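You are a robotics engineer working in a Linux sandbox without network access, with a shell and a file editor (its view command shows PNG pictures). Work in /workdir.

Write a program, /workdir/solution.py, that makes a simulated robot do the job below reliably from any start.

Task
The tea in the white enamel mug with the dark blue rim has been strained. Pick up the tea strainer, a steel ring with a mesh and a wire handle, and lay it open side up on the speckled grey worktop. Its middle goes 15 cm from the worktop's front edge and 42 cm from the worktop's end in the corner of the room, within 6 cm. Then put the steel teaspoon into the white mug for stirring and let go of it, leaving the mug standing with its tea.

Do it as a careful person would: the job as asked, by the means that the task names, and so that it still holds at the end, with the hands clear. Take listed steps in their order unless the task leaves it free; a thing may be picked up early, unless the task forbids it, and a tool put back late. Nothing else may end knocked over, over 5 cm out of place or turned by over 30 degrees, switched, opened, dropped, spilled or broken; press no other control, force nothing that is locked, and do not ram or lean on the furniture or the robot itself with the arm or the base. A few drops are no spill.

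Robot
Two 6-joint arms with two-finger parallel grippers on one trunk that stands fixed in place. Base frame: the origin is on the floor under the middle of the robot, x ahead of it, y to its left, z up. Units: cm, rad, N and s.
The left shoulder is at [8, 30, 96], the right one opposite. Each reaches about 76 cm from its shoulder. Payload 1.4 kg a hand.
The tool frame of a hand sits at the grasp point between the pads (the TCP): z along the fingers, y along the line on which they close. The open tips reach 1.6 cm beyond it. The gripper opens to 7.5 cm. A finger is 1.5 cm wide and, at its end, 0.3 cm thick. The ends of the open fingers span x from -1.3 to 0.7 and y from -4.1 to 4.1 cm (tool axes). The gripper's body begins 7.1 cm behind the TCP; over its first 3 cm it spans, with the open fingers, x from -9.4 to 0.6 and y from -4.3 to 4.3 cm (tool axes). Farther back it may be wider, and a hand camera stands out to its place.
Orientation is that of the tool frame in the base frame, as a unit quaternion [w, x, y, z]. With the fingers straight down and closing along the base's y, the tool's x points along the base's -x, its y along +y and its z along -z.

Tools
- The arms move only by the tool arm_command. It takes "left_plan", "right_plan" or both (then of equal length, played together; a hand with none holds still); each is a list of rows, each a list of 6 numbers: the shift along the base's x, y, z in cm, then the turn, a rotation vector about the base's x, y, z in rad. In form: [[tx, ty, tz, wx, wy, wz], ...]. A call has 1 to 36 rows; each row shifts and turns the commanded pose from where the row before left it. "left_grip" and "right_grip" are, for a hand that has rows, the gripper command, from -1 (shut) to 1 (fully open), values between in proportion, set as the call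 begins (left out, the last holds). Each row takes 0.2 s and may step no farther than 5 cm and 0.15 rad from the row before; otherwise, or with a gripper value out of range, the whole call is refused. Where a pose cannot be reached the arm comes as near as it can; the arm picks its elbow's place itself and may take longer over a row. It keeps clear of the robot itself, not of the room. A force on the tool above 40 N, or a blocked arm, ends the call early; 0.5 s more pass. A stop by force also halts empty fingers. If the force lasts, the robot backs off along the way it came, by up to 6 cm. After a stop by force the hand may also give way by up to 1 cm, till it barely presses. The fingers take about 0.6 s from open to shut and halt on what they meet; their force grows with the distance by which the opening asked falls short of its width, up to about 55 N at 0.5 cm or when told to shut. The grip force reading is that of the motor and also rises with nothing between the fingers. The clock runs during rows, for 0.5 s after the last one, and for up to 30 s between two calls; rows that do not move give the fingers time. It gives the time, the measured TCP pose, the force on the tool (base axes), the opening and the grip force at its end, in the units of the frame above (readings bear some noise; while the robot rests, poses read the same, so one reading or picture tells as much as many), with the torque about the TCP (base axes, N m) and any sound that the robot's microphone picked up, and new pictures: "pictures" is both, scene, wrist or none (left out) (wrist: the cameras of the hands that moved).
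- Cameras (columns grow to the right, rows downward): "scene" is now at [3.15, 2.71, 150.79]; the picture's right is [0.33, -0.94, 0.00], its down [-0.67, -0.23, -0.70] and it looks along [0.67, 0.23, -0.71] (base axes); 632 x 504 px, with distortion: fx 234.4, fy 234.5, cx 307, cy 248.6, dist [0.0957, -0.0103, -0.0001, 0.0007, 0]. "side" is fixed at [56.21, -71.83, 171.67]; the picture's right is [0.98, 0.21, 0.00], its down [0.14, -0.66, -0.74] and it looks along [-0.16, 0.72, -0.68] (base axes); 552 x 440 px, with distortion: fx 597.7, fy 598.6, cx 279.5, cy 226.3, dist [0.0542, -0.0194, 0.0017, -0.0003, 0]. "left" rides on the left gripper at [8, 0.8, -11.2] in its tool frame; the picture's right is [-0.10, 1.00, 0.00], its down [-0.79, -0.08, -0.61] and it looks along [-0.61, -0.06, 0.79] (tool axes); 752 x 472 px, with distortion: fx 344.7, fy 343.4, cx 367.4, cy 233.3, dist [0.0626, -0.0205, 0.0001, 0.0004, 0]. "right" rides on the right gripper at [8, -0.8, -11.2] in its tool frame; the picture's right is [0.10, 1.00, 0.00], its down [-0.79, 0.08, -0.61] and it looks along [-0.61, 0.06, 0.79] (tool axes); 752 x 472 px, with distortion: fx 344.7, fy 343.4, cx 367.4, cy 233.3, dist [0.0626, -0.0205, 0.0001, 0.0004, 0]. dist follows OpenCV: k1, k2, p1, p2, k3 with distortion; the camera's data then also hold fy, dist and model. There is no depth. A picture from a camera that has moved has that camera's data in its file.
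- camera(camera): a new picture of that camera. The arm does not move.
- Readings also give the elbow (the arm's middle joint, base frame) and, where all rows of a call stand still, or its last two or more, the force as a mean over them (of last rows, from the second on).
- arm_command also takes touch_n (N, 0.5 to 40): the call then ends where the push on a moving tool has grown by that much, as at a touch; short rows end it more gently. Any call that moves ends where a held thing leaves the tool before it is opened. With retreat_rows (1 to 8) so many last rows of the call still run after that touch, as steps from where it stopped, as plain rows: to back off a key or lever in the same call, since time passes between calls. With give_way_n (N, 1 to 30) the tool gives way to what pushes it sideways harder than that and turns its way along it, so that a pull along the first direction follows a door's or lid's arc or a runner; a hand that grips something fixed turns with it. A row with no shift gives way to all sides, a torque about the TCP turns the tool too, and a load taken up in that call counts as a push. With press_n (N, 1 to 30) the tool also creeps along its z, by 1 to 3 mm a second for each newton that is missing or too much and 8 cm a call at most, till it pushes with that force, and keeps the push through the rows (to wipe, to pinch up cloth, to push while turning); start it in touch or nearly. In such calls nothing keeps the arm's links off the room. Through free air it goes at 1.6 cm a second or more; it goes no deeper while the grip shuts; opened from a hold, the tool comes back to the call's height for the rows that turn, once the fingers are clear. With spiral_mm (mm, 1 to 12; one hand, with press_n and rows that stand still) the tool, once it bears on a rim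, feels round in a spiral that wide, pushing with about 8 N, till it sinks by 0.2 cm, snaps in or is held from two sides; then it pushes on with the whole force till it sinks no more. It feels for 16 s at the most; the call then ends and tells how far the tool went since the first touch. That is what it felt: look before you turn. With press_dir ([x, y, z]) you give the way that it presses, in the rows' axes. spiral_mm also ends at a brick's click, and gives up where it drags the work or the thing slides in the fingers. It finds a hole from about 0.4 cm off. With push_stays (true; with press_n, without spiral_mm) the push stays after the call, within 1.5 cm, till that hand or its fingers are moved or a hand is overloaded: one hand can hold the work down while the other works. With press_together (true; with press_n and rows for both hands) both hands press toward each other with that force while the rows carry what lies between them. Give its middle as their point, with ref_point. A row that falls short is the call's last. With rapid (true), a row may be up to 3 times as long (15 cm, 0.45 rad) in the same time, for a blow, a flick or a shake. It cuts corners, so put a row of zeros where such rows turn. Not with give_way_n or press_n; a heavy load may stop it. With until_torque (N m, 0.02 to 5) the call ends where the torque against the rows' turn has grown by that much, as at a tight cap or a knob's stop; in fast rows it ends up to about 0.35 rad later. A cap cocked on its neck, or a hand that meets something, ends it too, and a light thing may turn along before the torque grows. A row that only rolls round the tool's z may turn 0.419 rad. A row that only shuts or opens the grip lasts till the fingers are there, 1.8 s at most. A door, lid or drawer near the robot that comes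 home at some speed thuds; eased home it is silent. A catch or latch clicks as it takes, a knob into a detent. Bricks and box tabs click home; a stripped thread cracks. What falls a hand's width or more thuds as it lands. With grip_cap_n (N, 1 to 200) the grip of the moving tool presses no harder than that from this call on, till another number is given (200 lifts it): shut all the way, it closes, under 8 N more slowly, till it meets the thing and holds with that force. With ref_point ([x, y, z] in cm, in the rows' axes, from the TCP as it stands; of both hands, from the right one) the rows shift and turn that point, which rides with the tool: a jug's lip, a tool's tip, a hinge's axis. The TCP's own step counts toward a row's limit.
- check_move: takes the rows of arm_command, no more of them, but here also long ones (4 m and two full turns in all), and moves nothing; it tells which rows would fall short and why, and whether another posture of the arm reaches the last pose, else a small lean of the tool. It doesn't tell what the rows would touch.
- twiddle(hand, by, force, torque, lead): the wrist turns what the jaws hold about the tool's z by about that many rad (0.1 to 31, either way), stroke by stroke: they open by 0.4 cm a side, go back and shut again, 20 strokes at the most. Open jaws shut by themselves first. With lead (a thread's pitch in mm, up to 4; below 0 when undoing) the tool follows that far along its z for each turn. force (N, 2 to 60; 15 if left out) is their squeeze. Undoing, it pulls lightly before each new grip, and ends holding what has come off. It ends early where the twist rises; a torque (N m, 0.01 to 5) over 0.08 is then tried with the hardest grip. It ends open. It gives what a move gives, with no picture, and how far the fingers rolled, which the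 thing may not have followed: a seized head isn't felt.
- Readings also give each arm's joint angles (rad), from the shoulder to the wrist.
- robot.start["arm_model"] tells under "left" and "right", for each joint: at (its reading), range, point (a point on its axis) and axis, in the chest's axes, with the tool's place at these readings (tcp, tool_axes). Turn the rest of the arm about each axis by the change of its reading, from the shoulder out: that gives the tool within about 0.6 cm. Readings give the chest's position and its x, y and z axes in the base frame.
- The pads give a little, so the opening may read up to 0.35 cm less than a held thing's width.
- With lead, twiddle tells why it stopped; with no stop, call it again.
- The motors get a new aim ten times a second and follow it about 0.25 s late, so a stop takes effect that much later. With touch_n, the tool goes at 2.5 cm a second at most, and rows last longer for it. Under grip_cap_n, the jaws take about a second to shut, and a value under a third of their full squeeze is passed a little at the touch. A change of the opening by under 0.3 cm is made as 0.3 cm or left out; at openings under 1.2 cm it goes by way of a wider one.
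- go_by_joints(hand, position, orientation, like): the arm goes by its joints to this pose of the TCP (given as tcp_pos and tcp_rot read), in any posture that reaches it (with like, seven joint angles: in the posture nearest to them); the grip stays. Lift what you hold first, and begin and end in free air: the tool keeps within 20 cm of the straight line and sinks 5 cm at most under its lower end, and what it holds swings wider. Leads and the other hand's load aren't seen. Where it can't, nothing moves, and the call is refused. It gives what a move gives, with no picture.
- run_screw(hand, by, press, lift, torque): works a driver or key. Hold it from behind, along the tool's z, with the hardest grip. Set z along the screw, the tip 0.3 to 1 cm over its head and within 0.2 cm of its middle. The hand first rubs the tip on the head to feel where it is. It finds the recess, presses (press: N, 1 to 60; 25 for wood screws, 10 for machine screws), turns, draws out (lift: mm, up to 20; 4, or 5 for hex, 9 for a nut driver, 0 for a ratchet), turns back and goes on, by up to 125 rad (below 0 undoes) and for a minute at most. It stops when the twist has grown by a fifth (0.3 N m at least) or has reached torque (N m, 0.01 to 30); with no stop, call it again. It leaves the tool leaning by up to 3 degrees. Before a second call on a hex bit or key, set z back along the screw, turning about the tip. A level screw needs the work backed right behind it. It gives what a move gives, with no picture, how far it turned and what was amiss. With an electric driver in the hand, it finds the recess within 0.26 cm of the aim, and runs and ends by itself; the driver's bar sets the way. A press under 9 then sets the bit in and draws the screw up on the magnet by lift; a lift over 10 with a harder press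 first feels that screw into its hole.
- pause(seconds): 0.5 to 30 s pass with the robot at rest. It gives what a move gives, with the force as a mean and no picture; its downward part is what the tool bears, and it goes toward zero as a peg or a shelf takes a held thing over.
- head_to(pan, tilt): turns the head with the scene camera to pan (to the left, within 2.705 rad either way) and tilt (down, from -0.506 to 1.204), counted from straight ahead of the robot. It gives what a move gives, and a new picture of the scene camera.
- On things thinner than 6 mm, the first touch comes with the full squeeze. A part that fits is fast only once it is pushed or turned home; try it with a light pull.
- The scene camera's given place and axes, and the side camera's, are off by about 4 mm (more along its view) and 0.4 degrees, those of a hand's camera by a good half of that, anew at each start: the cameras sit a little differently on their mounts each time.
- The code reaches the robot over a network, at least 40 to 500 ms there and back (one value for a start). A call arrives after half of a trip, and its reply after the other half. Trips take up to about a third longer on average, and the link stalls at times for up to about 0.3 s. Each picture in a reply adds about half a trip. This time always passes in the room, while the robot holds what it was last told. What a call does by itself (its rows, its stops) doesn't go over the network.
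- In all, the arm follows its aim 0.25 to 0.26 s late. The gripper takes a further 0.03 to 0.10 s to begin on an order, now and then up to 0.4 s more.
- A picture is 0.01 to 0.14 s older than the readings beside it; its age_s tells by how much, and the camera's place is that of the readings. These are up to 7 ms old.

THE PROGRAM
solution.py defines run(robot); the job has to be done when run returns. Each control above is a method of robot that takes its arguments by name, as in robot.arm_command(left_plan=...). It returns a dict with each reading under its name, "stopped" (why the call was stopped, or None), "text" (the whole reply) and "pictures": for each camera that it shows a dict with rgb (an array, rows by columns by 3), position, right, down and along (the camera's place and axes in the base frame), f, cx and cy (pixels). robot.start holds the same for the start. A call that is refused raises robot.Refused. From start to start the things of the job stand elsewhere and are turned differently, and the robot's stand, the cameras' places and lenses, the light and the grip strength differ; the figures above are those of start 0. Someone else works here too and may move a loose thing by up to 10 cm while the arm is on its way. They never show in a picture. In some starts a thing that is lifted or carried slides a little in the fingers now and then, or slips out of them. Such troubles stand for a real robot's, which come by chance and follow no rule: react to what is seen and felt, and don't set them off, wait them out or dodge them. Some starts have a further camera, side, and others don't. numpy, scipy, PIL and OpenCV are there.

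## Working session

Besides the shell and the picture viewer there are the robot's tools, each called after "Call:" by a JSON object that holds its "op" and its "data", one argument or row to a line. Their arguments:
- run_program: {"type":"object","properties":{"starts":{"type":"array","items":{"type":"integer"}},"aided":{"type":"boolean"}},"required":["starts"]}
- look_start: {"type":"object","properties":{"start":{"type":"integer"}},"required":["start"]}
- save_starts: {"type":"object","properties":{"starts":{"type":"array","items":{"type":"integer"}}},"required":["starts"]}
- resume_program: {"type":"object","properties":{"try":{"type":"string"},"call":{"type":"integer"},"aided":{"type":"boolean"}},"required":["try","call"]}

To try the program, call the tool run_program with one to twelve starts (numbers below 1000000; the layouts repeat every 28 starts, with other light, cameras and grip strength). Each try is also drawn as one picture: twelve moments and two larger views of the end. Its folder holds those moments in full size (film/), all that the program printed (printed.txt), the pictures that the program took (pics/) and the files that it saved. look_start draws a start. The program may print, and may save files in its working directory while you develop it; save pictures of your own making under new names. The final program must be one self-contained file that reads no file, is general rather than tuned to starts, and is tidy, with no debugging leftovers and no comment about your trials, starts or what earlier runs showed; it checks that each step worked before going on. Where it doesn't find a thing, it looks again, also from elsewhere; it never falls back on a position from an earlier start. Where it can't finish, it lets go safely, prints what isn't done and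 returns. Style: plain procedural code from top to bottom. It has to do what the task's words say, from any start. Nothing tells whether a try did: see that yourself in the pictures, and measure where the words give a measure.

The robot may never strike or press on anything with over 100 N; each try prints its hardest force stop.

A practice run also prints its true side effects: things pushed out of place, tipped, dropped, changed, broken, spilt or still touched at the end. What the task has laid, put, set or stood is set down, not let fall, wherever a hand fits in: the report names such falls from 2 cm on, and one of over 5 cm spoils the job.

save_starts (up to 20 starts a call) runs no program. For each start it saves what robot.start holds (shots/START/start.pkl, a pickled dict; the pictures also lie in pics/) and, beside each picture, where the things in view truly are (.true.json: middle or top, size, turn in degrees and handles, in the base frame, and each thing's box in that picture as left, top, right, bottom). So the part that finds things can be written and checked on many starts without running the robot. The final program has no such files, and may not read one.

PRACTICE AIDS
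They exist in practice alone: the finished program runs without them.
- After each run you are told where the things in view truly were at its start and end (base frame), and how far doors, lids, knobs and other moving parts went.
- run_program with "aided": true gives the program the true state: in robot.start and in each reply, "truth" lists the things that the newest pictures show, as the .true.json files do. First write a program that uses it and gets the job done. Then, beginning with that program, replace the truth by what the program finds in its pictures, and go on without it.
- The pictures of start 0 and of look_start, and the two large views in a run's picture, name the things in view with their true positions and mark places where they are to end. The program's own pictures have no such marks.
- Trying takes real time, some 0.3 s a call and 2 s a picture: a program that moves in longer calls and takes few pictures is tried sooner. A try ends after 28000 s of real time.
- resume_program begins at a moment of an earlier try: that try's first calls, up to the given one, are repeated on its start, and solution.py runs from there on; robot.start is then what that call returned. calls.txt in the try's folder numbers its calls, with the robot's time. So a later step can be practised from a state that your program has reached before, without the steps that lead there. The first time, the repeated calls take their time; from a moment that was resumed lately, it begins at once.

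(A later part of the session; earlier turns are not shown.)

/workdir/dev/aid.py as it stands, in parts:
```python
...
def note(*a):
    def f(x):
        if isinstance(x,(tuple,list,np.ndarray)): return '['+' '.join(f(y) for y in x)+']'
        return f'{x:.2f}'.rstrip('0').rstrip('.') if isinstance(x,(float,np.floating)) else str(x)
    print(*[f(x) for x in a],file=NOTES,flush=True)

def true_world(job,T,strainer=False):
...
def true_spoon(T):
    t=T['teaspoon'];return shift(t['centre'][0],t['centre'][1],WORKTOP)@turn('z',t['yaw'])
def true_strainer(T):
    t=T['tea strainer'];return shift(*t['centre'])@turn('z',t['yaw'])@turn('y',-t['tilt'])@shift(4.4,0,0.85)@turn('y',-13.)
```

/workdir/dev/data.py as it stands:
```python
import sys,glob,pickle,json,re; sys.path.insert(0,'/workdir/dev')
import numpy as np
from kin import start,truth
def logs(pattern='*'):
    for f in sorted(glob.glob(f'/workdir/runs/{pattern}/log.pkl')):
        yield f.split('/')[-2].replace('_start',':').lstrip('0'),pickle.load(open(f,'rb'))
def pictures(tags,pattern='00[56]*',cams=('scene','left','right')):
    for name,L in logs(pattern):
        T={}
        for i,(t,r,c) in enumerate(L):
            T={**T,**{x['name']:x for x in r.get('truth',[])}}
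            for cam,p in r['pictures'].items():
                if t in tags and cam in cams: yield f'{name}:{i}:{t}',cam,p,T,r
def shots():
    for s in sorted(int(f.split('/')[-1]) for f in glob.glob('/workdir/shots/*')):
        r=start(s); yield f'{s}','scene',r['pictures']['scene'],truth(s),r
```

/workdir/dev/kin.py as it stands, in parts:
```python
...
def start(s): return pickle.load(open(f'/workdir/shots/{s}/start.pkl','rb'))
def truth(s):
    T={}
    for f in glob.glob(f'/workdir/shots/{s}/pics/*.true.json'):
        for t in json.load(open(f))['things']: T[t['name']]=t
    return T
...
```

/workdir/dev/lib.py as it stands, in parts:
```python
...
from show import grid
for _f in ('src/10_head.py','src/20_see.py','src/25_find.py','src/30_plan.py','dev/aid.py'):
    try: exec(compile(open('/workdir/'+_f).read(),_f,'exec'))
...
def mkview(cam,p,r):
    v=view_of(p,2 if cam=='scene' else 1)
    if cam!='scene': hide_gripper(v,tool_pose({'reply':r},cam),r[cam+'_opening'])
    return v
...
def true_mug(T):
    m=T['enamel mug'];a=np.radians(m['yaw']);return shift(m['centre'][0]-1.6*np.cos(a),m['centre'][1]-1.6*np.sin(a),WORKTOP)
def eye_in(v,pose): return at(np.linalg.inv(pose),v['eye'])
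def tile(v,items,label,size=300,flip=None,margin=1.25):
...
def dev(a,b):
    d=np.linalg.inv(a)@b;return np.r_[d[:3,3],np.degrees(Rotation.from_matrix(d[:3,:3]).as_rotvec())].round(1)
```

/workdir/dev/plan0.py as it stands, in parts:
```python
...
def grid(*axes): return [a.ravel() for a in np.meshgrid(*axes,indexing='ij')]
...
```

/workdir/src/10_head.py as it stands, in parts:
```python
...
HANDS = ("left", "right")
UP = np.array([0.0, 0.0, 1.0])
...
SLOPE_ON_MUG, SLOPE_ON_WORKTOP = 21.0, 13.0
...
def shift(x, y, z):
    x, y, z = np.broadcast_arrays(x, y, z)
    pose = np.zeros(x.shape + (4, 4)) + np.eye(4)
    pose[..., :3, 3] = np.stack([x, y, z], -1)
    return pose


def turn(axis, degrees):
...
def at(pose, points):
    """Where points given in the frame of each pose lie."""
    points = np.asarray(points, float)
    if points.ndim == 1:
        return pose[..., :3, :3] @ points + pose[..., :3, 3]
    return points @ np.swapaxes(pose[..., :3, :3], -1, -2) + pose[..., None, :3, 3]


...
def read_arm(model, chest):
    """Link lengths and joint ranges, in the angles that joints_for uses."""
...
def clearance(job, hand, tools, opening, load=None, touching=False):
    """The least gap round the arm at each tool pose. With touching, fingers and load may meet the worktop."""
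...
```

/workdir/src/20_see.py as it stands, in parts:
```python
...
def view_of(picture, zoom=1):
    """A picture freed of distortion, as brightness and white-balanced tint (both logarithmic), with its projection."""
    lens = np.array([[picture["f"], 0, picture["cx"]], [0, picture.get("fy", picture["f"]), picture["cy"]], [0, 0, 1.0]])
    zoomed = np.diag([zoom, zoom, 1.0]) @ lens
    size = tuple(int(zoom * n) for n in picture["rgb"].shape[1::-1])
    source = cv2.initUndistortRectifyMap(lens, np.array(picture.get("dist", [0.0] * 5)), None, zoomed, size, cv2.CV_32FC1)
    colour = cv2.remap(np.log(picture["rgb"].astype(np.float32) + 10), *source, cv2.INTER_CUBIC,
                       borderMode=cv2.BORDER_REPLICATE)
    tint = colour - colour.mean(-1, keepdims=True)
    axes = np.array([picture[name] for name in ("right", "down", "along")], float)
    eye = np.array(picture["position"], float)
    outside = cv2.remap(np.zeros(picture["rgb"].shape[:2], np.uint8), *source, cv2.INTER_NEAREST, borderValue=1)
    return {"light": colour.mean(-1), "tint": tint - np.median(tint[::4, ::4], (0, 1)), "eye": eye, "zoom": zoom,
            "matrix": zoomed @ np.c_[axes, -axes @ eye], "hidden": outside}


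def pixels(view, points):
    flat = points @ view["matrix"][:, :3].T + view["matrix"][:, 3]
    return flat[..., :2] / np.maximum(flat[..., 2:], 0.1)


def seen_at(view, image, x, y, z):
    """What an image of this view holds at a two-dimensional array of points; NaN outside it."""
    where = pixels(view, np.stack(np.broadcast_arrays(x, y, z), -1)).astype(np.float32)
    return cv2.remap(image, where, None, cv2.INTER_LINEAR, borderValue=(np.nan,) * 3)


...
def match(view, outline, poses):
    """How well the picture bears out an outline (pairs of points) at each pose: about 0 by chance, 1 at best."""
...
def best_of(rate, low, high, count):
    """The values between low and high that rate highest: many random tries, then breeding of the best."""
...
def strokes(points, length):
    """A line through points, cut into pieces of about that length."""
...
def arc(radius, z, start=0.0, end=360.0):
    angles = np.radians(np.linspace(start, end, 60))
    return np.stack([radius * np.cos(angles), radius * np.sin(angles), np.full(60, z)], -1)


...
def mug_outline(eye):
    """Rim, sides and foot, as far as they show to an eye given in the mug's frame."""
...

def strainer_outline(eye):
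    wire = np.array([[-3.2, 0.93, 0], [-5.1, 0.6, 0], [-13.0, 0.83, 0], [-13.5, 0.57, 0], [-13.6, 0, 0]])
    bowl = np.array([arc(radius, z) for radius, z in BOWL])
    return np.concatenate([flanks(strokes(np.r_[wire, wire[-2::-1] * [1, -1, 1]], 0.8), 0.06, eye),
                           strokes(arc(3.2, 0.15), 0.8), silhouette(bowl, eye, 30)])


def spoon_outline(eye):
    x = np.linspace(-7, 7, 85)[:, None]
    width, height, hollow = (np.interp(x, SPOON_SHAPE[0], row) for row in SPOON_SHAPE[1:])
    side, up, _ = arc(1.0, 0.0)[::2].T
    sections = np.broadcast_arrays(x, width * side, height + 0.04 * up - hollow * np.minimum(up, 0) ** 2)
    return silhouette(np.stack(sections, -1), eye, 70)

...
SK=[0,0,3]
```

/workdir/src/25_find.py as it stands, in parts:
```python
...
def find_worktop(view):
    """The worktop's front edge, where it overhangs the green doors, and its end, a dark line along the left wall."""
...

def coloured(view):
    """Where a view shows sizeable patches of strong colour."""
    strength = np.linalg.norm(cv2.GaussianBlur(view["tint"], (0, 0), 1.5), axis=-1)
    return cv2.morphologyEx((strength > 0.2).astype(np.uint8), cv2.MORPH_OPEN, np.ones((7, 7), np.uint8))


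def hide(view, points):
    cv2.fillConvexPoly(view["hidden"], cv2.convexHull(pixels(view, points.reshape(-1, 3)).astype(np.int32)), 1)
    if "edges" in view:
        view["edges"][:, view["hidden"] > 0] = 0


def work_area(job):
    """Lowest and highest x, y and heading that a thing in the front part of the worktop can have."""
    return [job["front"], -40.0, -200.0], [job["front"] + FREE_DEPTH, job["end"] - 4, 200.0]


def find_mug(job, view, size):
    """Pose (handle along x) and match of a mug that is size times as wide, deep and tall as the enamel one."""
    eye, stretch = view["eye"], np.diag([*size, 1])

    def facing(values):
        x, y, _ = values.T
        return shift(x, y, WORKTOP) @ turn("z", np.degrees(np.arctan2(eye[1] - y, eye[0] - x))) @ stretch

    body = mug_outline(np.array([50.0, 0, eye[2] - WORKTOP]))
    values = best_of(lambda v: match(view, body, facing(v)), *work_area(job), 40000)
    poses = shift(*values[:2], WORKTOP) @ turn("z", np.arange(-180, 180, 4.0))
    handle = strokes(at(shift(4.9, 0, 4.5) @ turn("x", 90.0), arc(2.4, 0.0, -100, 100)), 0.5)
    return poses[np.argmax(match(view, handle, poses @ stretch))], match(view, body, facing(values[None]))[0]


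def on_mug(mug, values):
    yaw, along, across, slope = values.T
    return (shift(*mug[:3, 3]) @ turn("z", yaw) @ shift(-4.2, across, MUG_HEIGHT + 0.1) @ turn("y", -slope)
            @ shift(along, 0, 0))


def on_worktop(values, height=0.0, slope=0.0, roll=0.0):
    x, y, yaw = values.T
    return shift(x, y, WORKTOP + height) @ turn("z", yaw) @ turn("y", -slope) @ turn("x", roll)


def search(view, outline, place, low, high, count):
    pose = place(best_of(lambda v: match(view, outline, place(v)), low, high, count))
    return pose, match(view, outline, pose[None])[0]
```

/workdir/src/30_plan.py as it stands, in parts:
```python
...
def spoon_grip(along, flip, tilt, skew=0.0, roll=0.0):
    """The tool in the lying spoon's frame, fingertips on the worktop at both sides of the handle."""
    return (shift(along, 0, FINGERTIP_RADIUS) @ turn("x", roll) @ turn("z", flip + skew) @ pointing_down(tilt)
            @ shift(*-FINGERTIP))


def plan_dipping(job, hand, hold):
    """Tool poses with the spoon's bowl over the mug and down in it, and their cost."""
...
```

```bash
cd /workdir; python3 - <<'E'
s=open('src/25_find.py').read()
s=s.replace('''    yaw, along, across, slope = values.T
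''','''    yaw, along, across, slope = values.T
    slope = slope + np.interp(along, [5.0, 6.0, 7.2, 8.6], [0, 12, 20, SLOPE_ON_MUG])
''')
s=s.replace('''def hide(view, points):
    cv2.fillConvexPoly(view["hidden"], cv2.convexHull(pixels(view, points.reshape(-1, 3)).astype(np.int32)), 1)
''','''def hide(view, outline, pose, filled=False):
    """Takes a known thing's outline, or all within it, out of later searches in this view."""
    drawn = pixels(view, at(pose, outline.reshape(-1, 3))).astype(np.int32)
    cv2.polylines(view["hidden"], drawn.reshape(-1, 2, 2), False, 1, 6)
    if filled:
        cv2.fillConvexPoly(view["hidden"], cv2.convexHull(drawn), 1)
''')
s=s.replace('''    handle = strokes(at(shift(4.9, 0, 4.5) @ turn("x", 90.0), arc(2.4, 0.0, -100, 100)), 0.5)
''','').replace("match(view, handle,","match(view, handle_outline(),")
open('src/25_find.py','w').write(s)
s=open('src/20_see.py').read()
s=s.replace('''def strainer_outline''','''def handle_outline():
    return strokes(at(shift(4.9, 0, 4.5) @ turn("x", 90.0), arc(2.4, 0.0, -100, 100)), 0.5)


def strainer_outline''').replace('borderValue=(np.nan,) * 3','borderMode=cv2.BORDER_REPLICATE').replace("; NaN outside it","")
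open('src/20_see.py','w').write(s)
E
cat > dev/t7.py <<'E'
from lib import *
import itertools
if len(sys.argv)>1: SK[:]=eval(sys.argv[1])
ims=[];rows=[]
for n,cam,p,T,r in itertools.chain(pictures(['laid']),shots()):
    t=time.time();v=mkview(cam,p,r);top=T['store unit worktop']['top']
    fr,en,a,b,c=find_worktop(v);job=dict(front=fr+.6,end=top[1]+70)
    v['hidden']=v['hidden']|cv2.dilate(coloured(v),np.ones((7,7),np.uint8))
    Mg,sm=find_mug(job,v,[1,1,1]);hide(v,np.r_[mug_outline(eye_in(v,Mg)),handle_outline()],Mg);E=shift(*(Mg-true_mug(T))[:3,3])
    if 'laid' in n:
        hide(v,mug_outline(eye_in(v,Mg)),Mg,True);S,ss=search(v,strainer_outline(80*UP),lambda q:on_worktop(q,3.1,13),*work_area(job),200000)
    else: S,ss=search(v,strainer_outline(80*UP),lambda q:on_mug(Mg,q),[-200,4,-1.5,-4],[200,10,1.5,4],40000)
    hide(v,mug_outline(eye_in(v,Mg)),Mg,True);hide(v,strainer_outline(eye_in(v,S)),S,True)
    if 'laid' not in n: job['end']=10
    P,sp=search(v,spoon_outline(80*UP),on_worktop,*work_area(job),200000)
    ims.append(tile(v,[(spoon_outline(80*UP),P,(0,0,255)),(spoon_outline(80*UP)[::9],E@true_spoon(T),(0,255,0))],n,180,margin=1.5))
    hide(v,spoon_outline(80*UP),P,True);P2,sp2=search(v,spoon_outline(80*UP),on_worktop,*work_area(job),100000)
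    note(n,'str',ss,dev(E@true_strainer(T),S)[[0,1,5]],'spoon',sp,sp2,dev(E@true_spoon(T),P)[[0,1,5]])
print(time.time()-t);grid(ims,10,'v/a.png')
E
python3 dev/t7.py
```

```text
5:1:23:laid str 0.26 [12.6 16.3 -85.9] spoon 0.37 0.37 [2.9 -14 -15.2]
5:3:21:laid str 0.25 [6.3 19.3 -117.4] spoon 0.37 0.31 [18.2 56 -117.7]
6:11:25:laid str 0.25 [3.1 23.2 -54.8] spoon 0.41 0.32 [-42 -50 30]
6:13:23:laid str 0.25 [-4.6 23.1 -44.6] spoon 0.39 0.33 [-2.1 -67.4 76.1]
6:17:24:laid str 0.31 [-1.5 29.9 165] spoon 0.35 0.3 [-4.4 11.5 171.3]
6:2:23:laid str 0.24 [10.1 18.2 168.5] spoon 0.35 0.34 [15.2 -1.3 106.7]
6:21:23:laid str 0.23 [11.5 32.5 -140.1] spoon 0.4 0.37 [67.9 -0.5 3.7]
6:23:25:laid str 0.26 [10.9 17.6 -89.8] spoon 0.37 0.3 [10.1 -10 -7]
6:3:24:laid str 0.24 [11.4 15.8 -75.3] spoon 0.37 0.33 [18.4 55.9 -116.2]
6:5:25:laid str 0.33 [-4.5 26.3 -40.1] spoon 0.4 0.36 [-11 -62 65.4]
0 str 0.14 [0.4 -0.3 -4] spoon 0.2 0.21 [-9.2 -9.1 3.2]
1 str 0.17 [0.5 -0.4 -4.2] spoon 0.32 0.31 [3.5 -14.1 -14.9]
2 str 0.13 [-0.2 0.5 1.7] spoon 0.33 0.3 [15.3 -1.1 106.2]
3 str 0.22 [-0.2 0.7 3.2] spoon 0.25 0.22 [0.1 -0.1 0.8]
4 str 0.13 [0.2 -0 -4.4] spoon 0.33 0.32 [-21.2 -12.9 125.7]
5 str 0.15 [-0.3 0.8 4.5] spoon 0.34 0.31 [5.9 23 -65.3]
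6 str 0.21 [-0 0.5 1.7] spoon 0.28 0.26 [0 0.2 0.6]
7 str 0.14 [-0.3 0.4 1.2] spoon 0.29 0.28 [-16.4 26 -30.8]
8 str 0.22 [-0 -0 -0.4] spoon 0.3 0.23 [-0.4 -0.2 -0.6]
9 str 0.12 [0.2 -0 -4.5] spoon 0.33 0.3 [0.3 -0.2 1.5]
10 str 0.14 [-0.2 -0.1 -3.4] spoon 0.31 0.3 [2.7 30.9 -66.3]
11 str 0.2 [-0.2 0.7 3.1] spoon 0.33 0.29 [-0.5 0.1 -1.5]
12 str 0.13 [0.1 0.3 1.3] spoon 0.28 0.28 [-26.8 -5.5 126.9]
13 str 0.19 [-0.1 0.6 2.8] spoon 0.41 0.2 [-0.3 0.1 0.9]
14 str 0.13 [-0.3 0 -1.4] spoon 0.37 0.28 [-12.5 11.9 30]
15 str 0.18 [-0.2 0.3 -0.1] spoon 0.23 0.2 [-5.9 -9.2 104]
16 str 0.19 [-0 0.4 -0.3] spoon 0.26 0.23 [-0.3 -0.3 1.8]
17 str 0.19 [0 0.1 -0] spoon 0.34 0.33 [3.8 23.5 -17.1]
18 str 0.15 [-0.2 0.4 2.5] spoon 0.28 0.25 [13.4 -19.5 137.9]
19 str 0.23 [-0 0.4 -0.3] spoon 0.34 0.29 [-26.5 -13.5 78.7]
20 str 0.13 [-0.1 0.3 1.2] spoon 0.31 0.28 [-10 -5 -42.8]
21 str 0.15 [0.3 -0.6 -6.3] spoon 0.39 0.29 [0.1 -0 0.9]
22 str 0.18 [0.1 -0.4 -3.8] spoon 0.36 0.29 [-23.1 -6.6 79.8]
23 str 0.22 [-0.1 0.8 4.3] spoon 0.37 0.29 [9.6 -10.1 -6.8]
24 str 0.14 [0.1 -0.3 -2.9] spoon 0.39 0.35 [-0.9 19.2 -8]
25 str 0.13 [-0.1 0.1 0.8] spoon 0.29 0.28 [-2.6 27.7 -51.9]
26 str 0.21 [-0.1 0.7 4.3] spoon 0.3 0.28 [-2 16.9 -138.9]
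27 str 0.15 [0 0.4 0.3] spoon 0.28 0.27 [0.5 -30.1 131.3]
2.6529083251953125
```

View /workdir/v/a.png

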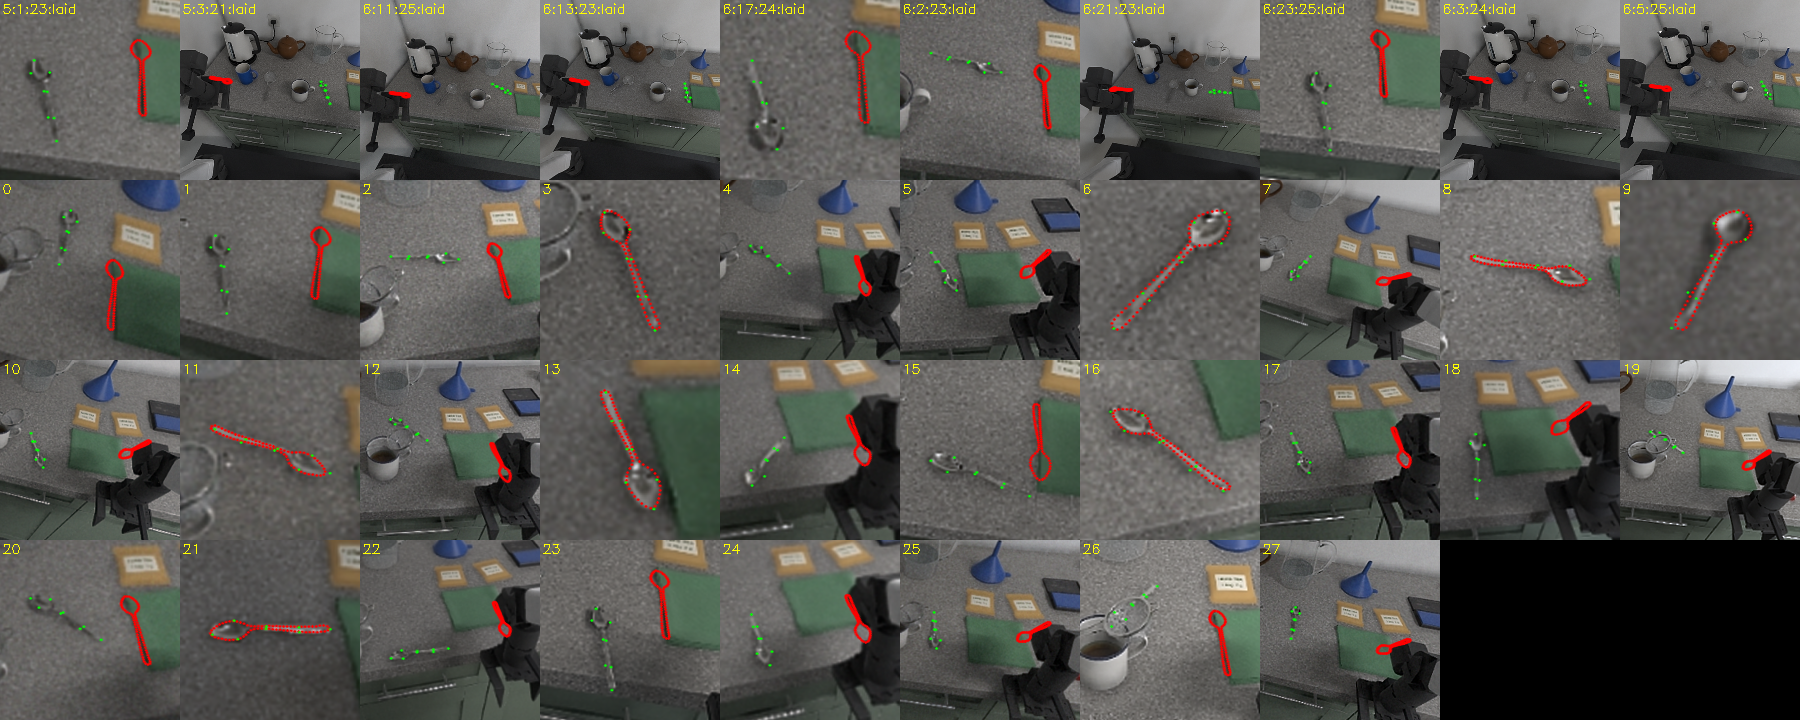

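```bash
cd /workdir; python3 - <<'E'
s=open('src/25_find.py').read()
i=s.index('def coloured');j=s.index('def hide')
s=s[:i]+'''def broadly(image, size):
    """A tint or brightness image without its thin and small features."""
    middle = np.median(image[::8, ::8])
    return cv2.medianBlur(np.clip((image - middle) * 80 + 128.5, 0, 255).astype(np.uint8), size) / np.float32(80) - 1.6 + middle


def coloured(view):
    """Where a view shows sizeable patches of colour."""
    return (np.linalg.norm(broadly(view["tint"], 15), axis=-1) > 0.1).astype(np.uint8)


def bare_worktop(view):
    """A view that keeps only the small things lying on the bare worktop."""
    ground = broadly(view["light"], 31)
    steps = cv2.morphologyEx(ground, cv2.MORPH_GRADIENT, np.ones((9, 9), np.uint8)) > 0.22
    hidden = view["hidden"] | cv2.dilate(steps | coloured(view), np.ones((7, 7), np.uint8))
    detail = (view["light"] - ground) * (hidden == 0)
    unrest = np.sqrt(cv2.GaussianBlur(cv2.GaussianBlur(detail, (0, 0), 1.5) ** 2, (0, 0), 4))
    return {**view, "light": detail, "hidden": hidden, "glint": np.tanh(unrest / 0.2)}


'''+s[j:]
s+='''

def find_spoon(job, view, count=200000):
    outline = spoon_outline(80 * UP)

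    def rate(values):
        poses = on_worktop(values)
        column, row = np.clip(pixels(view, at(poses, [4.8, 0, 1.0])), 0, np.array(view["light"].shape[::-1]) - 1).astype(int).T
        return match(view, outline, poses) + 0.3 * view["glint"][row, column]

    values = best_of(rate, *work_area(job), count)
    return on_worktop(values), rate(values[None])[0]
'''
open('src/25_find.py','w').write(s)
E
cat > dev/t7.py <<'E'
from lib import *
import itertools
if len(sys.argv)>1: SK[:]=eval(sys.argv[1])
ims=[];rows=[]
for n,cam,p,T,r in itertools.chain(pictures(['laid']),shots()):
    t=time.time();v=mkview(cam,p,r);top=T['store unit worktop']['top']
    fr,en,a,b,c=find_worktop(v);job=dict(front=fr+.6,end=top[1]+70);w=bare_worktop(v)
    v['hidden']=v['hidden']|cv2.dilate(coloured(v),np.ones((7,7),np.uint8))
    Mg,sm=find_mug(job,v,[1,1,1]);o=np.r_[mug_outline(eye_in(v,Mg)),handle_outline()];hide(v,o,Mg);hide(w,o,Mg,True);E=shift(*(Mg-true_mug(T))[:3,3])
    if 'laid' in n:
        S,ss=search(w,strainer_outline(80*UP),lambda q:on_worktop(q,3.1,13),*work_area(job),200000)
    else: S,ss=search(v,strainer_outline(80*UP),lambda q:on_mug(Mg,q),[-200,4,-1.5,-4],[200,10,1.5,4],40000)
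    hide(w,strainer_outline(eye_in(v,S)),E@true_strainer(T),True)
    if 'laid' not in n: job['end']=10
    if n.endswith('21:23:laid'): cv2.imwrite('v/b.png',np.hstack([np.clip(w['light']*400+128,0,255)*(w['hidden']==0),w['glint']*255])[300:700])
    P,sp=find_spoon(job,w)
    hide(w,spoon_outline(80*UP),P,True);w['glint']*=w['hidden']==0;P2,sp2=find_spoon(job,w,100000)
    d=dev(E@true_spoon(T),P)[[0,1,5]]
    if np.abs(d/[1,1,8]).max()>1 or sp2>sp*.85: ims.append(tile(v,[(spoon_outline(80*UP),P,(0,0,255)),(spoon_outline(80*UP),P2,(255,0,0)),(spoon_outline(80*UP)[::9],E@true_spoon(T),(0,255,0))],n,300,margin=1.2))
    note(n,sm,'str',ss,dev(E@true_strainer(T),S)[[0,1,5]] if 'laid' in n else dev(E@true_strainer(T),S)[5],'spoon',sp,sp2,d)
print(time.time()-t);grid(ims,6,'v/a.png')
E
python3 dev/t7.py | paste - -
```

```text
5:1:23:laid 0.37 str 0.16 [1 0.3 -1.2] spoon 0.53 0.47 [42.3 54.6 -163.1]	5:3:21:laid 0.4 str 0.19 [15.2 37.3 -154.9] spoon 0.52 0.46 [39.4 53.9 -160.8]
6:11:25:laid 0.36 str 0.24 [0.1 0.7 0.9] spoon 0.56 0.48 [-59.3 -32.4 -19.1]	6:13:23:laid 0.35 str 0.26 [0.2 0.7 2.7] spoon 0.68 0.53 [-0.3 -0 -1.1]
6:17:24:laid 0.41 str 0.18 [0.5 0.9 3.1] spoon 0.59 0.51 [-34.2 -59.8 20.2]	6:2:23:laid 0.33 str 0.16 [0.3 0.9 2.2] spoon 0.52 0.42 [-63.7 -4.3 -41.7]
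6:21:23:laid 0.35 str 0.19 [2.3 -40.8 -96.3] spoon 0.68 0.58 [62.3 -21.9 119.7]	6:23:25:laid 0.45 str 0.13 [0.6 0.3 -0.6] spoon 0.55 0.45 [38.9 63 -157.6]
6:3:24:laid 0.4 str 0.21 [13.9 38.3 -153] spoon 0.51 0.47 [39.5 54.1 -160.8]	6:5:25:laid 0.33 str 0.18 [-17 44.3 -102.8] spoon 0.62 0.5 [-35.9 -63 19]
0 0.28 str 0.13 -5 spoon 0.44 0.3 [0.4 0.2 0.3]	1 0.31 str 0.17 -3.8 spoon 0.49 0.4 [-0.2 0.5 4.7]
2 0.31 str 0.13 4.1 spoon 0.45 0.39 [-0.8 -0 2.7]	3 0.35 str 0.21 0.8 spoon 0.45 0.31 [0 -0.1 0.1]
4 0.29 str 0.12 -3.8 spoon 0.58 0.49 [-26.4 -17.1 105.1]	5 0.32 str 0.15 3.3 spoon 0.52 0.5 [16 23.4 -49.4]
6 0.35 str 0.2 2.6 spoon 0.5 0.31 [-0.1 0.1 1]	7 0.29 str 0.14 1.3 spoon 0.48 0.44 [-0.2 -0.3 -0.3]
8 0.35 str 0.2 -0.5 spoon 0.52 0.27 [-0.4 -0.1 -0.9]	9 0.29 str 0.12 -4.4 spoon 0.62 0.44 [0.3 -0.3 1.6]
10 0.31 str 0.14 -3.3 spoon 0.5 0.46 [-0.6 -0 -1.3]	11 0.32 str 0.2 3 spoon 0.53 0.49 [29.3 4.8 -82.5]
12 0.31 str 0.12 0.5 spoon 0.45 0.41 [-34.6 3.5 150.4]	13 0.3 str 0.19 1.6 spoon 0.76 0.3 [-0.2 -0.1 -1.2]
14 0.3 str 0.12 -1.1 spoon 0.67 0.59 [-15.1 16.5 17.2]	15 0.33 str 0.17 4 spoon 0.39 0.31 [0.8 -0.4 -1.1]
16 0.34 str 0.19 0.4 spoon 0.44 0.28 [-0.2 -0.2 1]	17 0.33 str 0.19 0.5 spoon 0.69 0.51 [4.8 28.3 -30.9]
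18 0.3 str 0.15 2.8 spoon 0.55 0.5 [-0.1 0.2 0.1]	19 0.32 str 0.23 0.5 spoon 0.5 0.42 [-36.6 3.6 138]
20 0.31 str 0.12 3.4 spoon 0.43 0.4 [0.1 0.1 -2.3]	21 0.28 str 0.15 5.3 spoon 0.59 0.51 [-0 -0.2 -0.1]
22 0.33 str 0.18 -3.6 spoon 0.67 0.47 [-28.1 -6.6 65]	23 0.36 str 0.22 4.3 spoon 0.5 0.4 [0.3 0 1.3]
24 0.28 str 0.14 -4 spoon 0.66 0.52 [-0.2 23.3 -20.7]	25 0.29 str 0.13 -8.1 spoon 0.45 0.41 [0.2 -0.3 -4.8]
26 0.32 str 0.21 3.2 spoon 0.46 0.43 [0.9 36.7 54.2]	27 0.31 str 0.15 2.5 spoon 0.51 0.43 [0.3 -0 -1.6]
3.5986361503601074	[ WARN:0@31.395] global loadsave.cpp:1063 imwrite_ Unsupported depth image for selected encoder is fallbacked to CV_8U.
```

View /workdir/v/a.png

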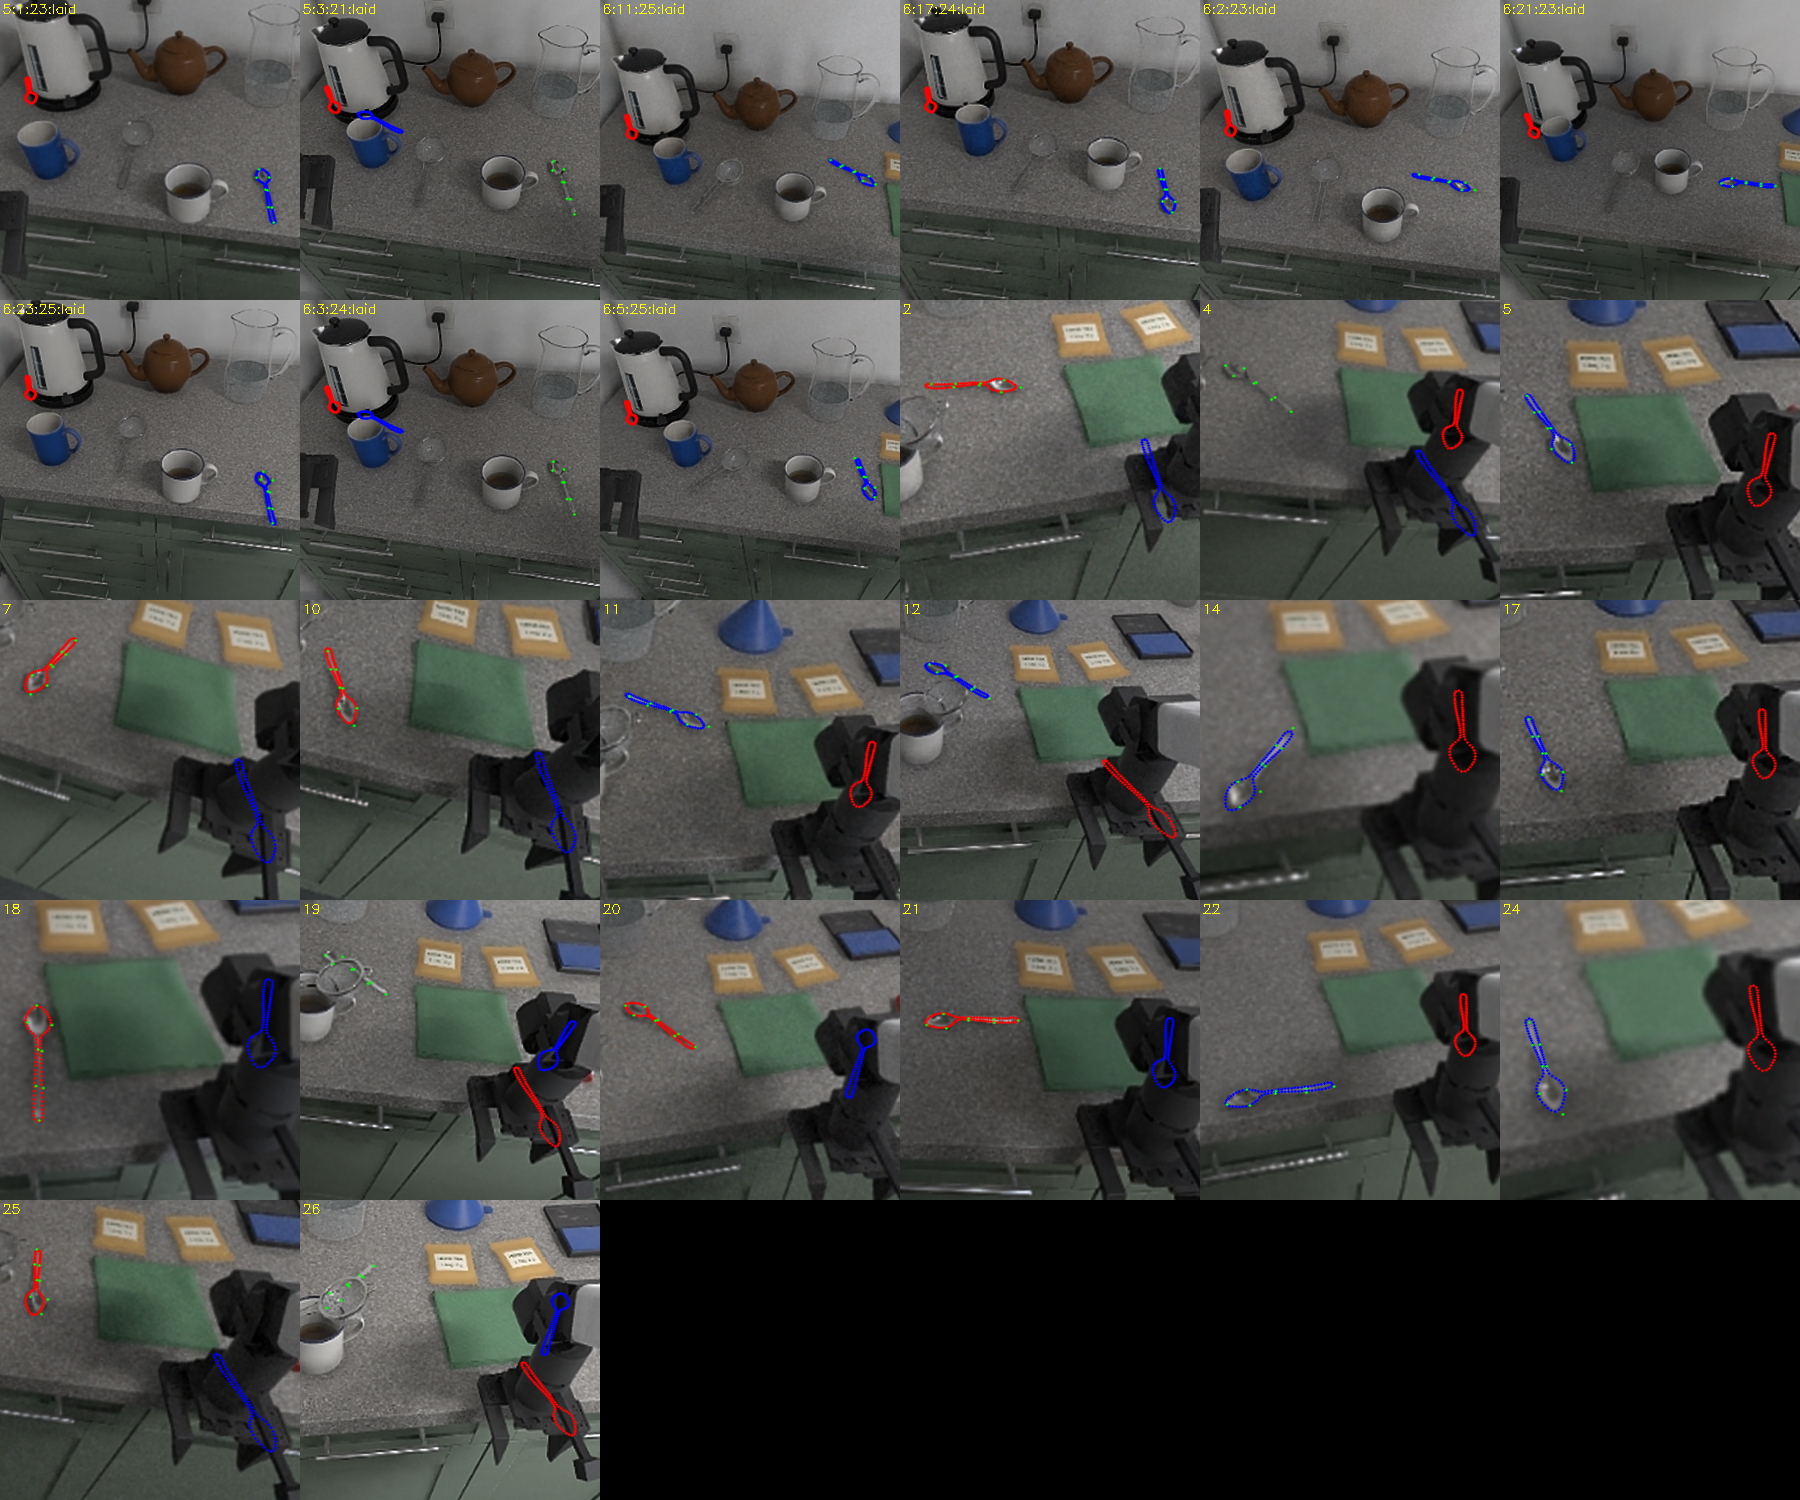

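```bash
cd /workdir; cat > dev/t8.py <<'E'
from lib import *
for s in (17,26,23,2,21,0):
    r=start(s);T=truth(s);job={'reply':r}
    for h in HANDS: job[h]=read_arm(r['arm_model'][h],np.array(r['chest position']))
    true_world(job,T);note(s,job['mug'][:2],job['front'])
    for h in HANDS:
        for f in (0,180):
            o=[]
            for t in (0,10,20,30,35,40,45,50):
                hold=spoon_grip(-3.3,f,t);a,b,c=plan_dipping(job,h,hold);sl=np.degrees(np.arcsin(-(b@np.linalg.inv(hold))[2,0]))
                o.append(f'{t}:{c:.1f}/{sl:.0f}/{clearance(job,h,b[None],2.6)[0]:.1f}' if np.isfinite(c) else f'{t}:-')
            print('  ',h,f,*o)
E
python3 dev/t8.py
```

```text
17 [64.72 1.88] 53.4
   left 0 0:- 10:- 20:- 30:2.5/52/0.5 35:2.4/52/0.6 40:2.3/52/0.6 45:2.2/52/0.7 50:2.2/58/0.8
   left 180 0:1.3/76/2.6 10:1.1/66/1.6 20:1.6/58/0.9 30:2.8/52/0.5 35:- 40:- 45:- 50:-
   right 0 0:- 10:- 20:- 30:2.9/52/0.5 35:2.6/52/0.6 40:2.4/52/0.6 45:2.4/52/0.7 50:2.6/52/0.7
   right 180 0:1.3/76/2.5 10:1.2/66/1.5 20:1.7/58/0.9 30:3.4/52/0.5 35:- 40:- 45:- 50:-
26 [49.72 -1.72] 38.4
   left 0 0:- 10:- 20:2.2/58/0.4 30:1.7/66/1.2 35:1.3/66/1.5 40:1.4/66/1.4 45:1.3/66/1.4 50:1.3/66/1.5
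   left 180 0:0.9/66/2.0 10:0.9/66/2.0 20:1.1/58/1.2 30:2.5/52/0.5 35:- 40:- 45:- 50:-
   right 0 0:- 10:2.8/58/0.5 20:1.6/58/0.9 30:1.2/66/1.5 35:1.3/66/1.5 40:1.3/66/1.5 45:1.3/66/1.5 50:1.3/66/1.5
   right 180 0:0.9/66/2.0 10:0.9/66/2.0 20:1.1/58/1.2 30:2.5/52/0.5 35:- 40:- 45:- 50:-
23 [56.92 5.58] 53.4
   left 0 0:- 10:- 20:2.5/58/0.4 30:1.9/66/1.2 35:1.6/66/1.2 40:1.4/66/1.4 45:1.4/66/1.4 50:1.3/66/1.5
   left 180 0:0.9/66/2.0 10:0.9/66/2.0 20:0.9/66/2.0 30:1.1/58/1.2 35:2.1/58/0.8 40:- 45:- 50:-
   right 0 0:- 10:- 20:- 30:2.2/58/0.5 35:1.9/58/0.6 40:1.8/58/0.7 45:1.6/58/0.8 50:1.6/58/0.8
   right 180 0:1.2/76/2.9 10:0.9/66/2.0 20:0.9/66/2.0 30:1.1/58/1.2 35:2.1/58/0.8 40:- 45:- 50:-
2 [44.72 5.58] 38.4
   left 0 0:- 10:1.7/58/1.0 20:1.3/66/1.5 30:1.1/66/1.6 35:1.1/66/1.6 40:1.2/66/1.5 45:1.3/66/1.5 50:1.2/66/1.6
   left 180 0:0.9/66/2.0 10:0.9/66/2.0 20:0.9/66/2.0 30:1.1/58/1.2 35:2.1/58/0.8 40:- 45:- 50:-
   right 0 0:- 10:- 20:1.7/58/0.9 30:1.2/66/1.5 35:1.3/66/1.5 40:1.3/66/1.5 45:1.3/66/1.5 50:1.3/66/1.5
   right 180 0:0.9/66/2.0 10:0.9/66/2.0 20:0.9/66/2.0 30:1.1/58/1.2 35:2.1/58/0.8 40:- 45:- 50:-
21 [54.02 5.58] 38.4
   left 0 0:- 10:4.0/66/0.4 20:2.1/66/0.8 30:1.5/66/1.5 35:1.3/66/1.5 40:1.3/66/1.5 45:1.3/66/1.4 50:1.3/66/1.5
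   left 180 0:0.9/66/2.0 10:0.9/66/2.0 20:1.1/58/1.2 30:2.8/52/0.5 35:- 40:- 45:- 50:-
   right 0 0:- 10:- 20:- 30:2.1/58/0.5 35:1.9/58/0.6 40:1.7/58/0.7 45:1.6/58/0.8 50:1.5/58/0.9
   right 180 0:1.1/66/1.8 10:0.9/66/2.0 20:1.1/58/1.2 30:2.8/52/0.5 35:- 40:- 45:- 50:-
0 [44.72 -0.12] 33.4
   left 0 0:- 10:2.3/58/0.5 20:1.5/58/0.9 30:1.2/66/1.5 35:1.2/66/1.5 40:1.3/66/1.5 45:1.3/66/1.5 50:1.3/66/1.5
   left 180 0:0.9/66/2.0 10:0.9/66/2.0 20:1.1/58/1.2 30:2.5/52/0.5 35:- 40:- 45:- 50:-
   right 0 0:- 10:2.4/58/0.5 20:1.5/58/0.9 30:1.2/66/1.5 35:1.2/66/1.5 40:1.3/66/1.5 45:1.3/66/1.5 50:1.3/66/1.5
   right 180 0:0.9/66/2.0 10:0.9/66/2.0 20:1.1/58/1.2 30:2.5/52/0.5 35:- 40:- 45:- 50:-
```

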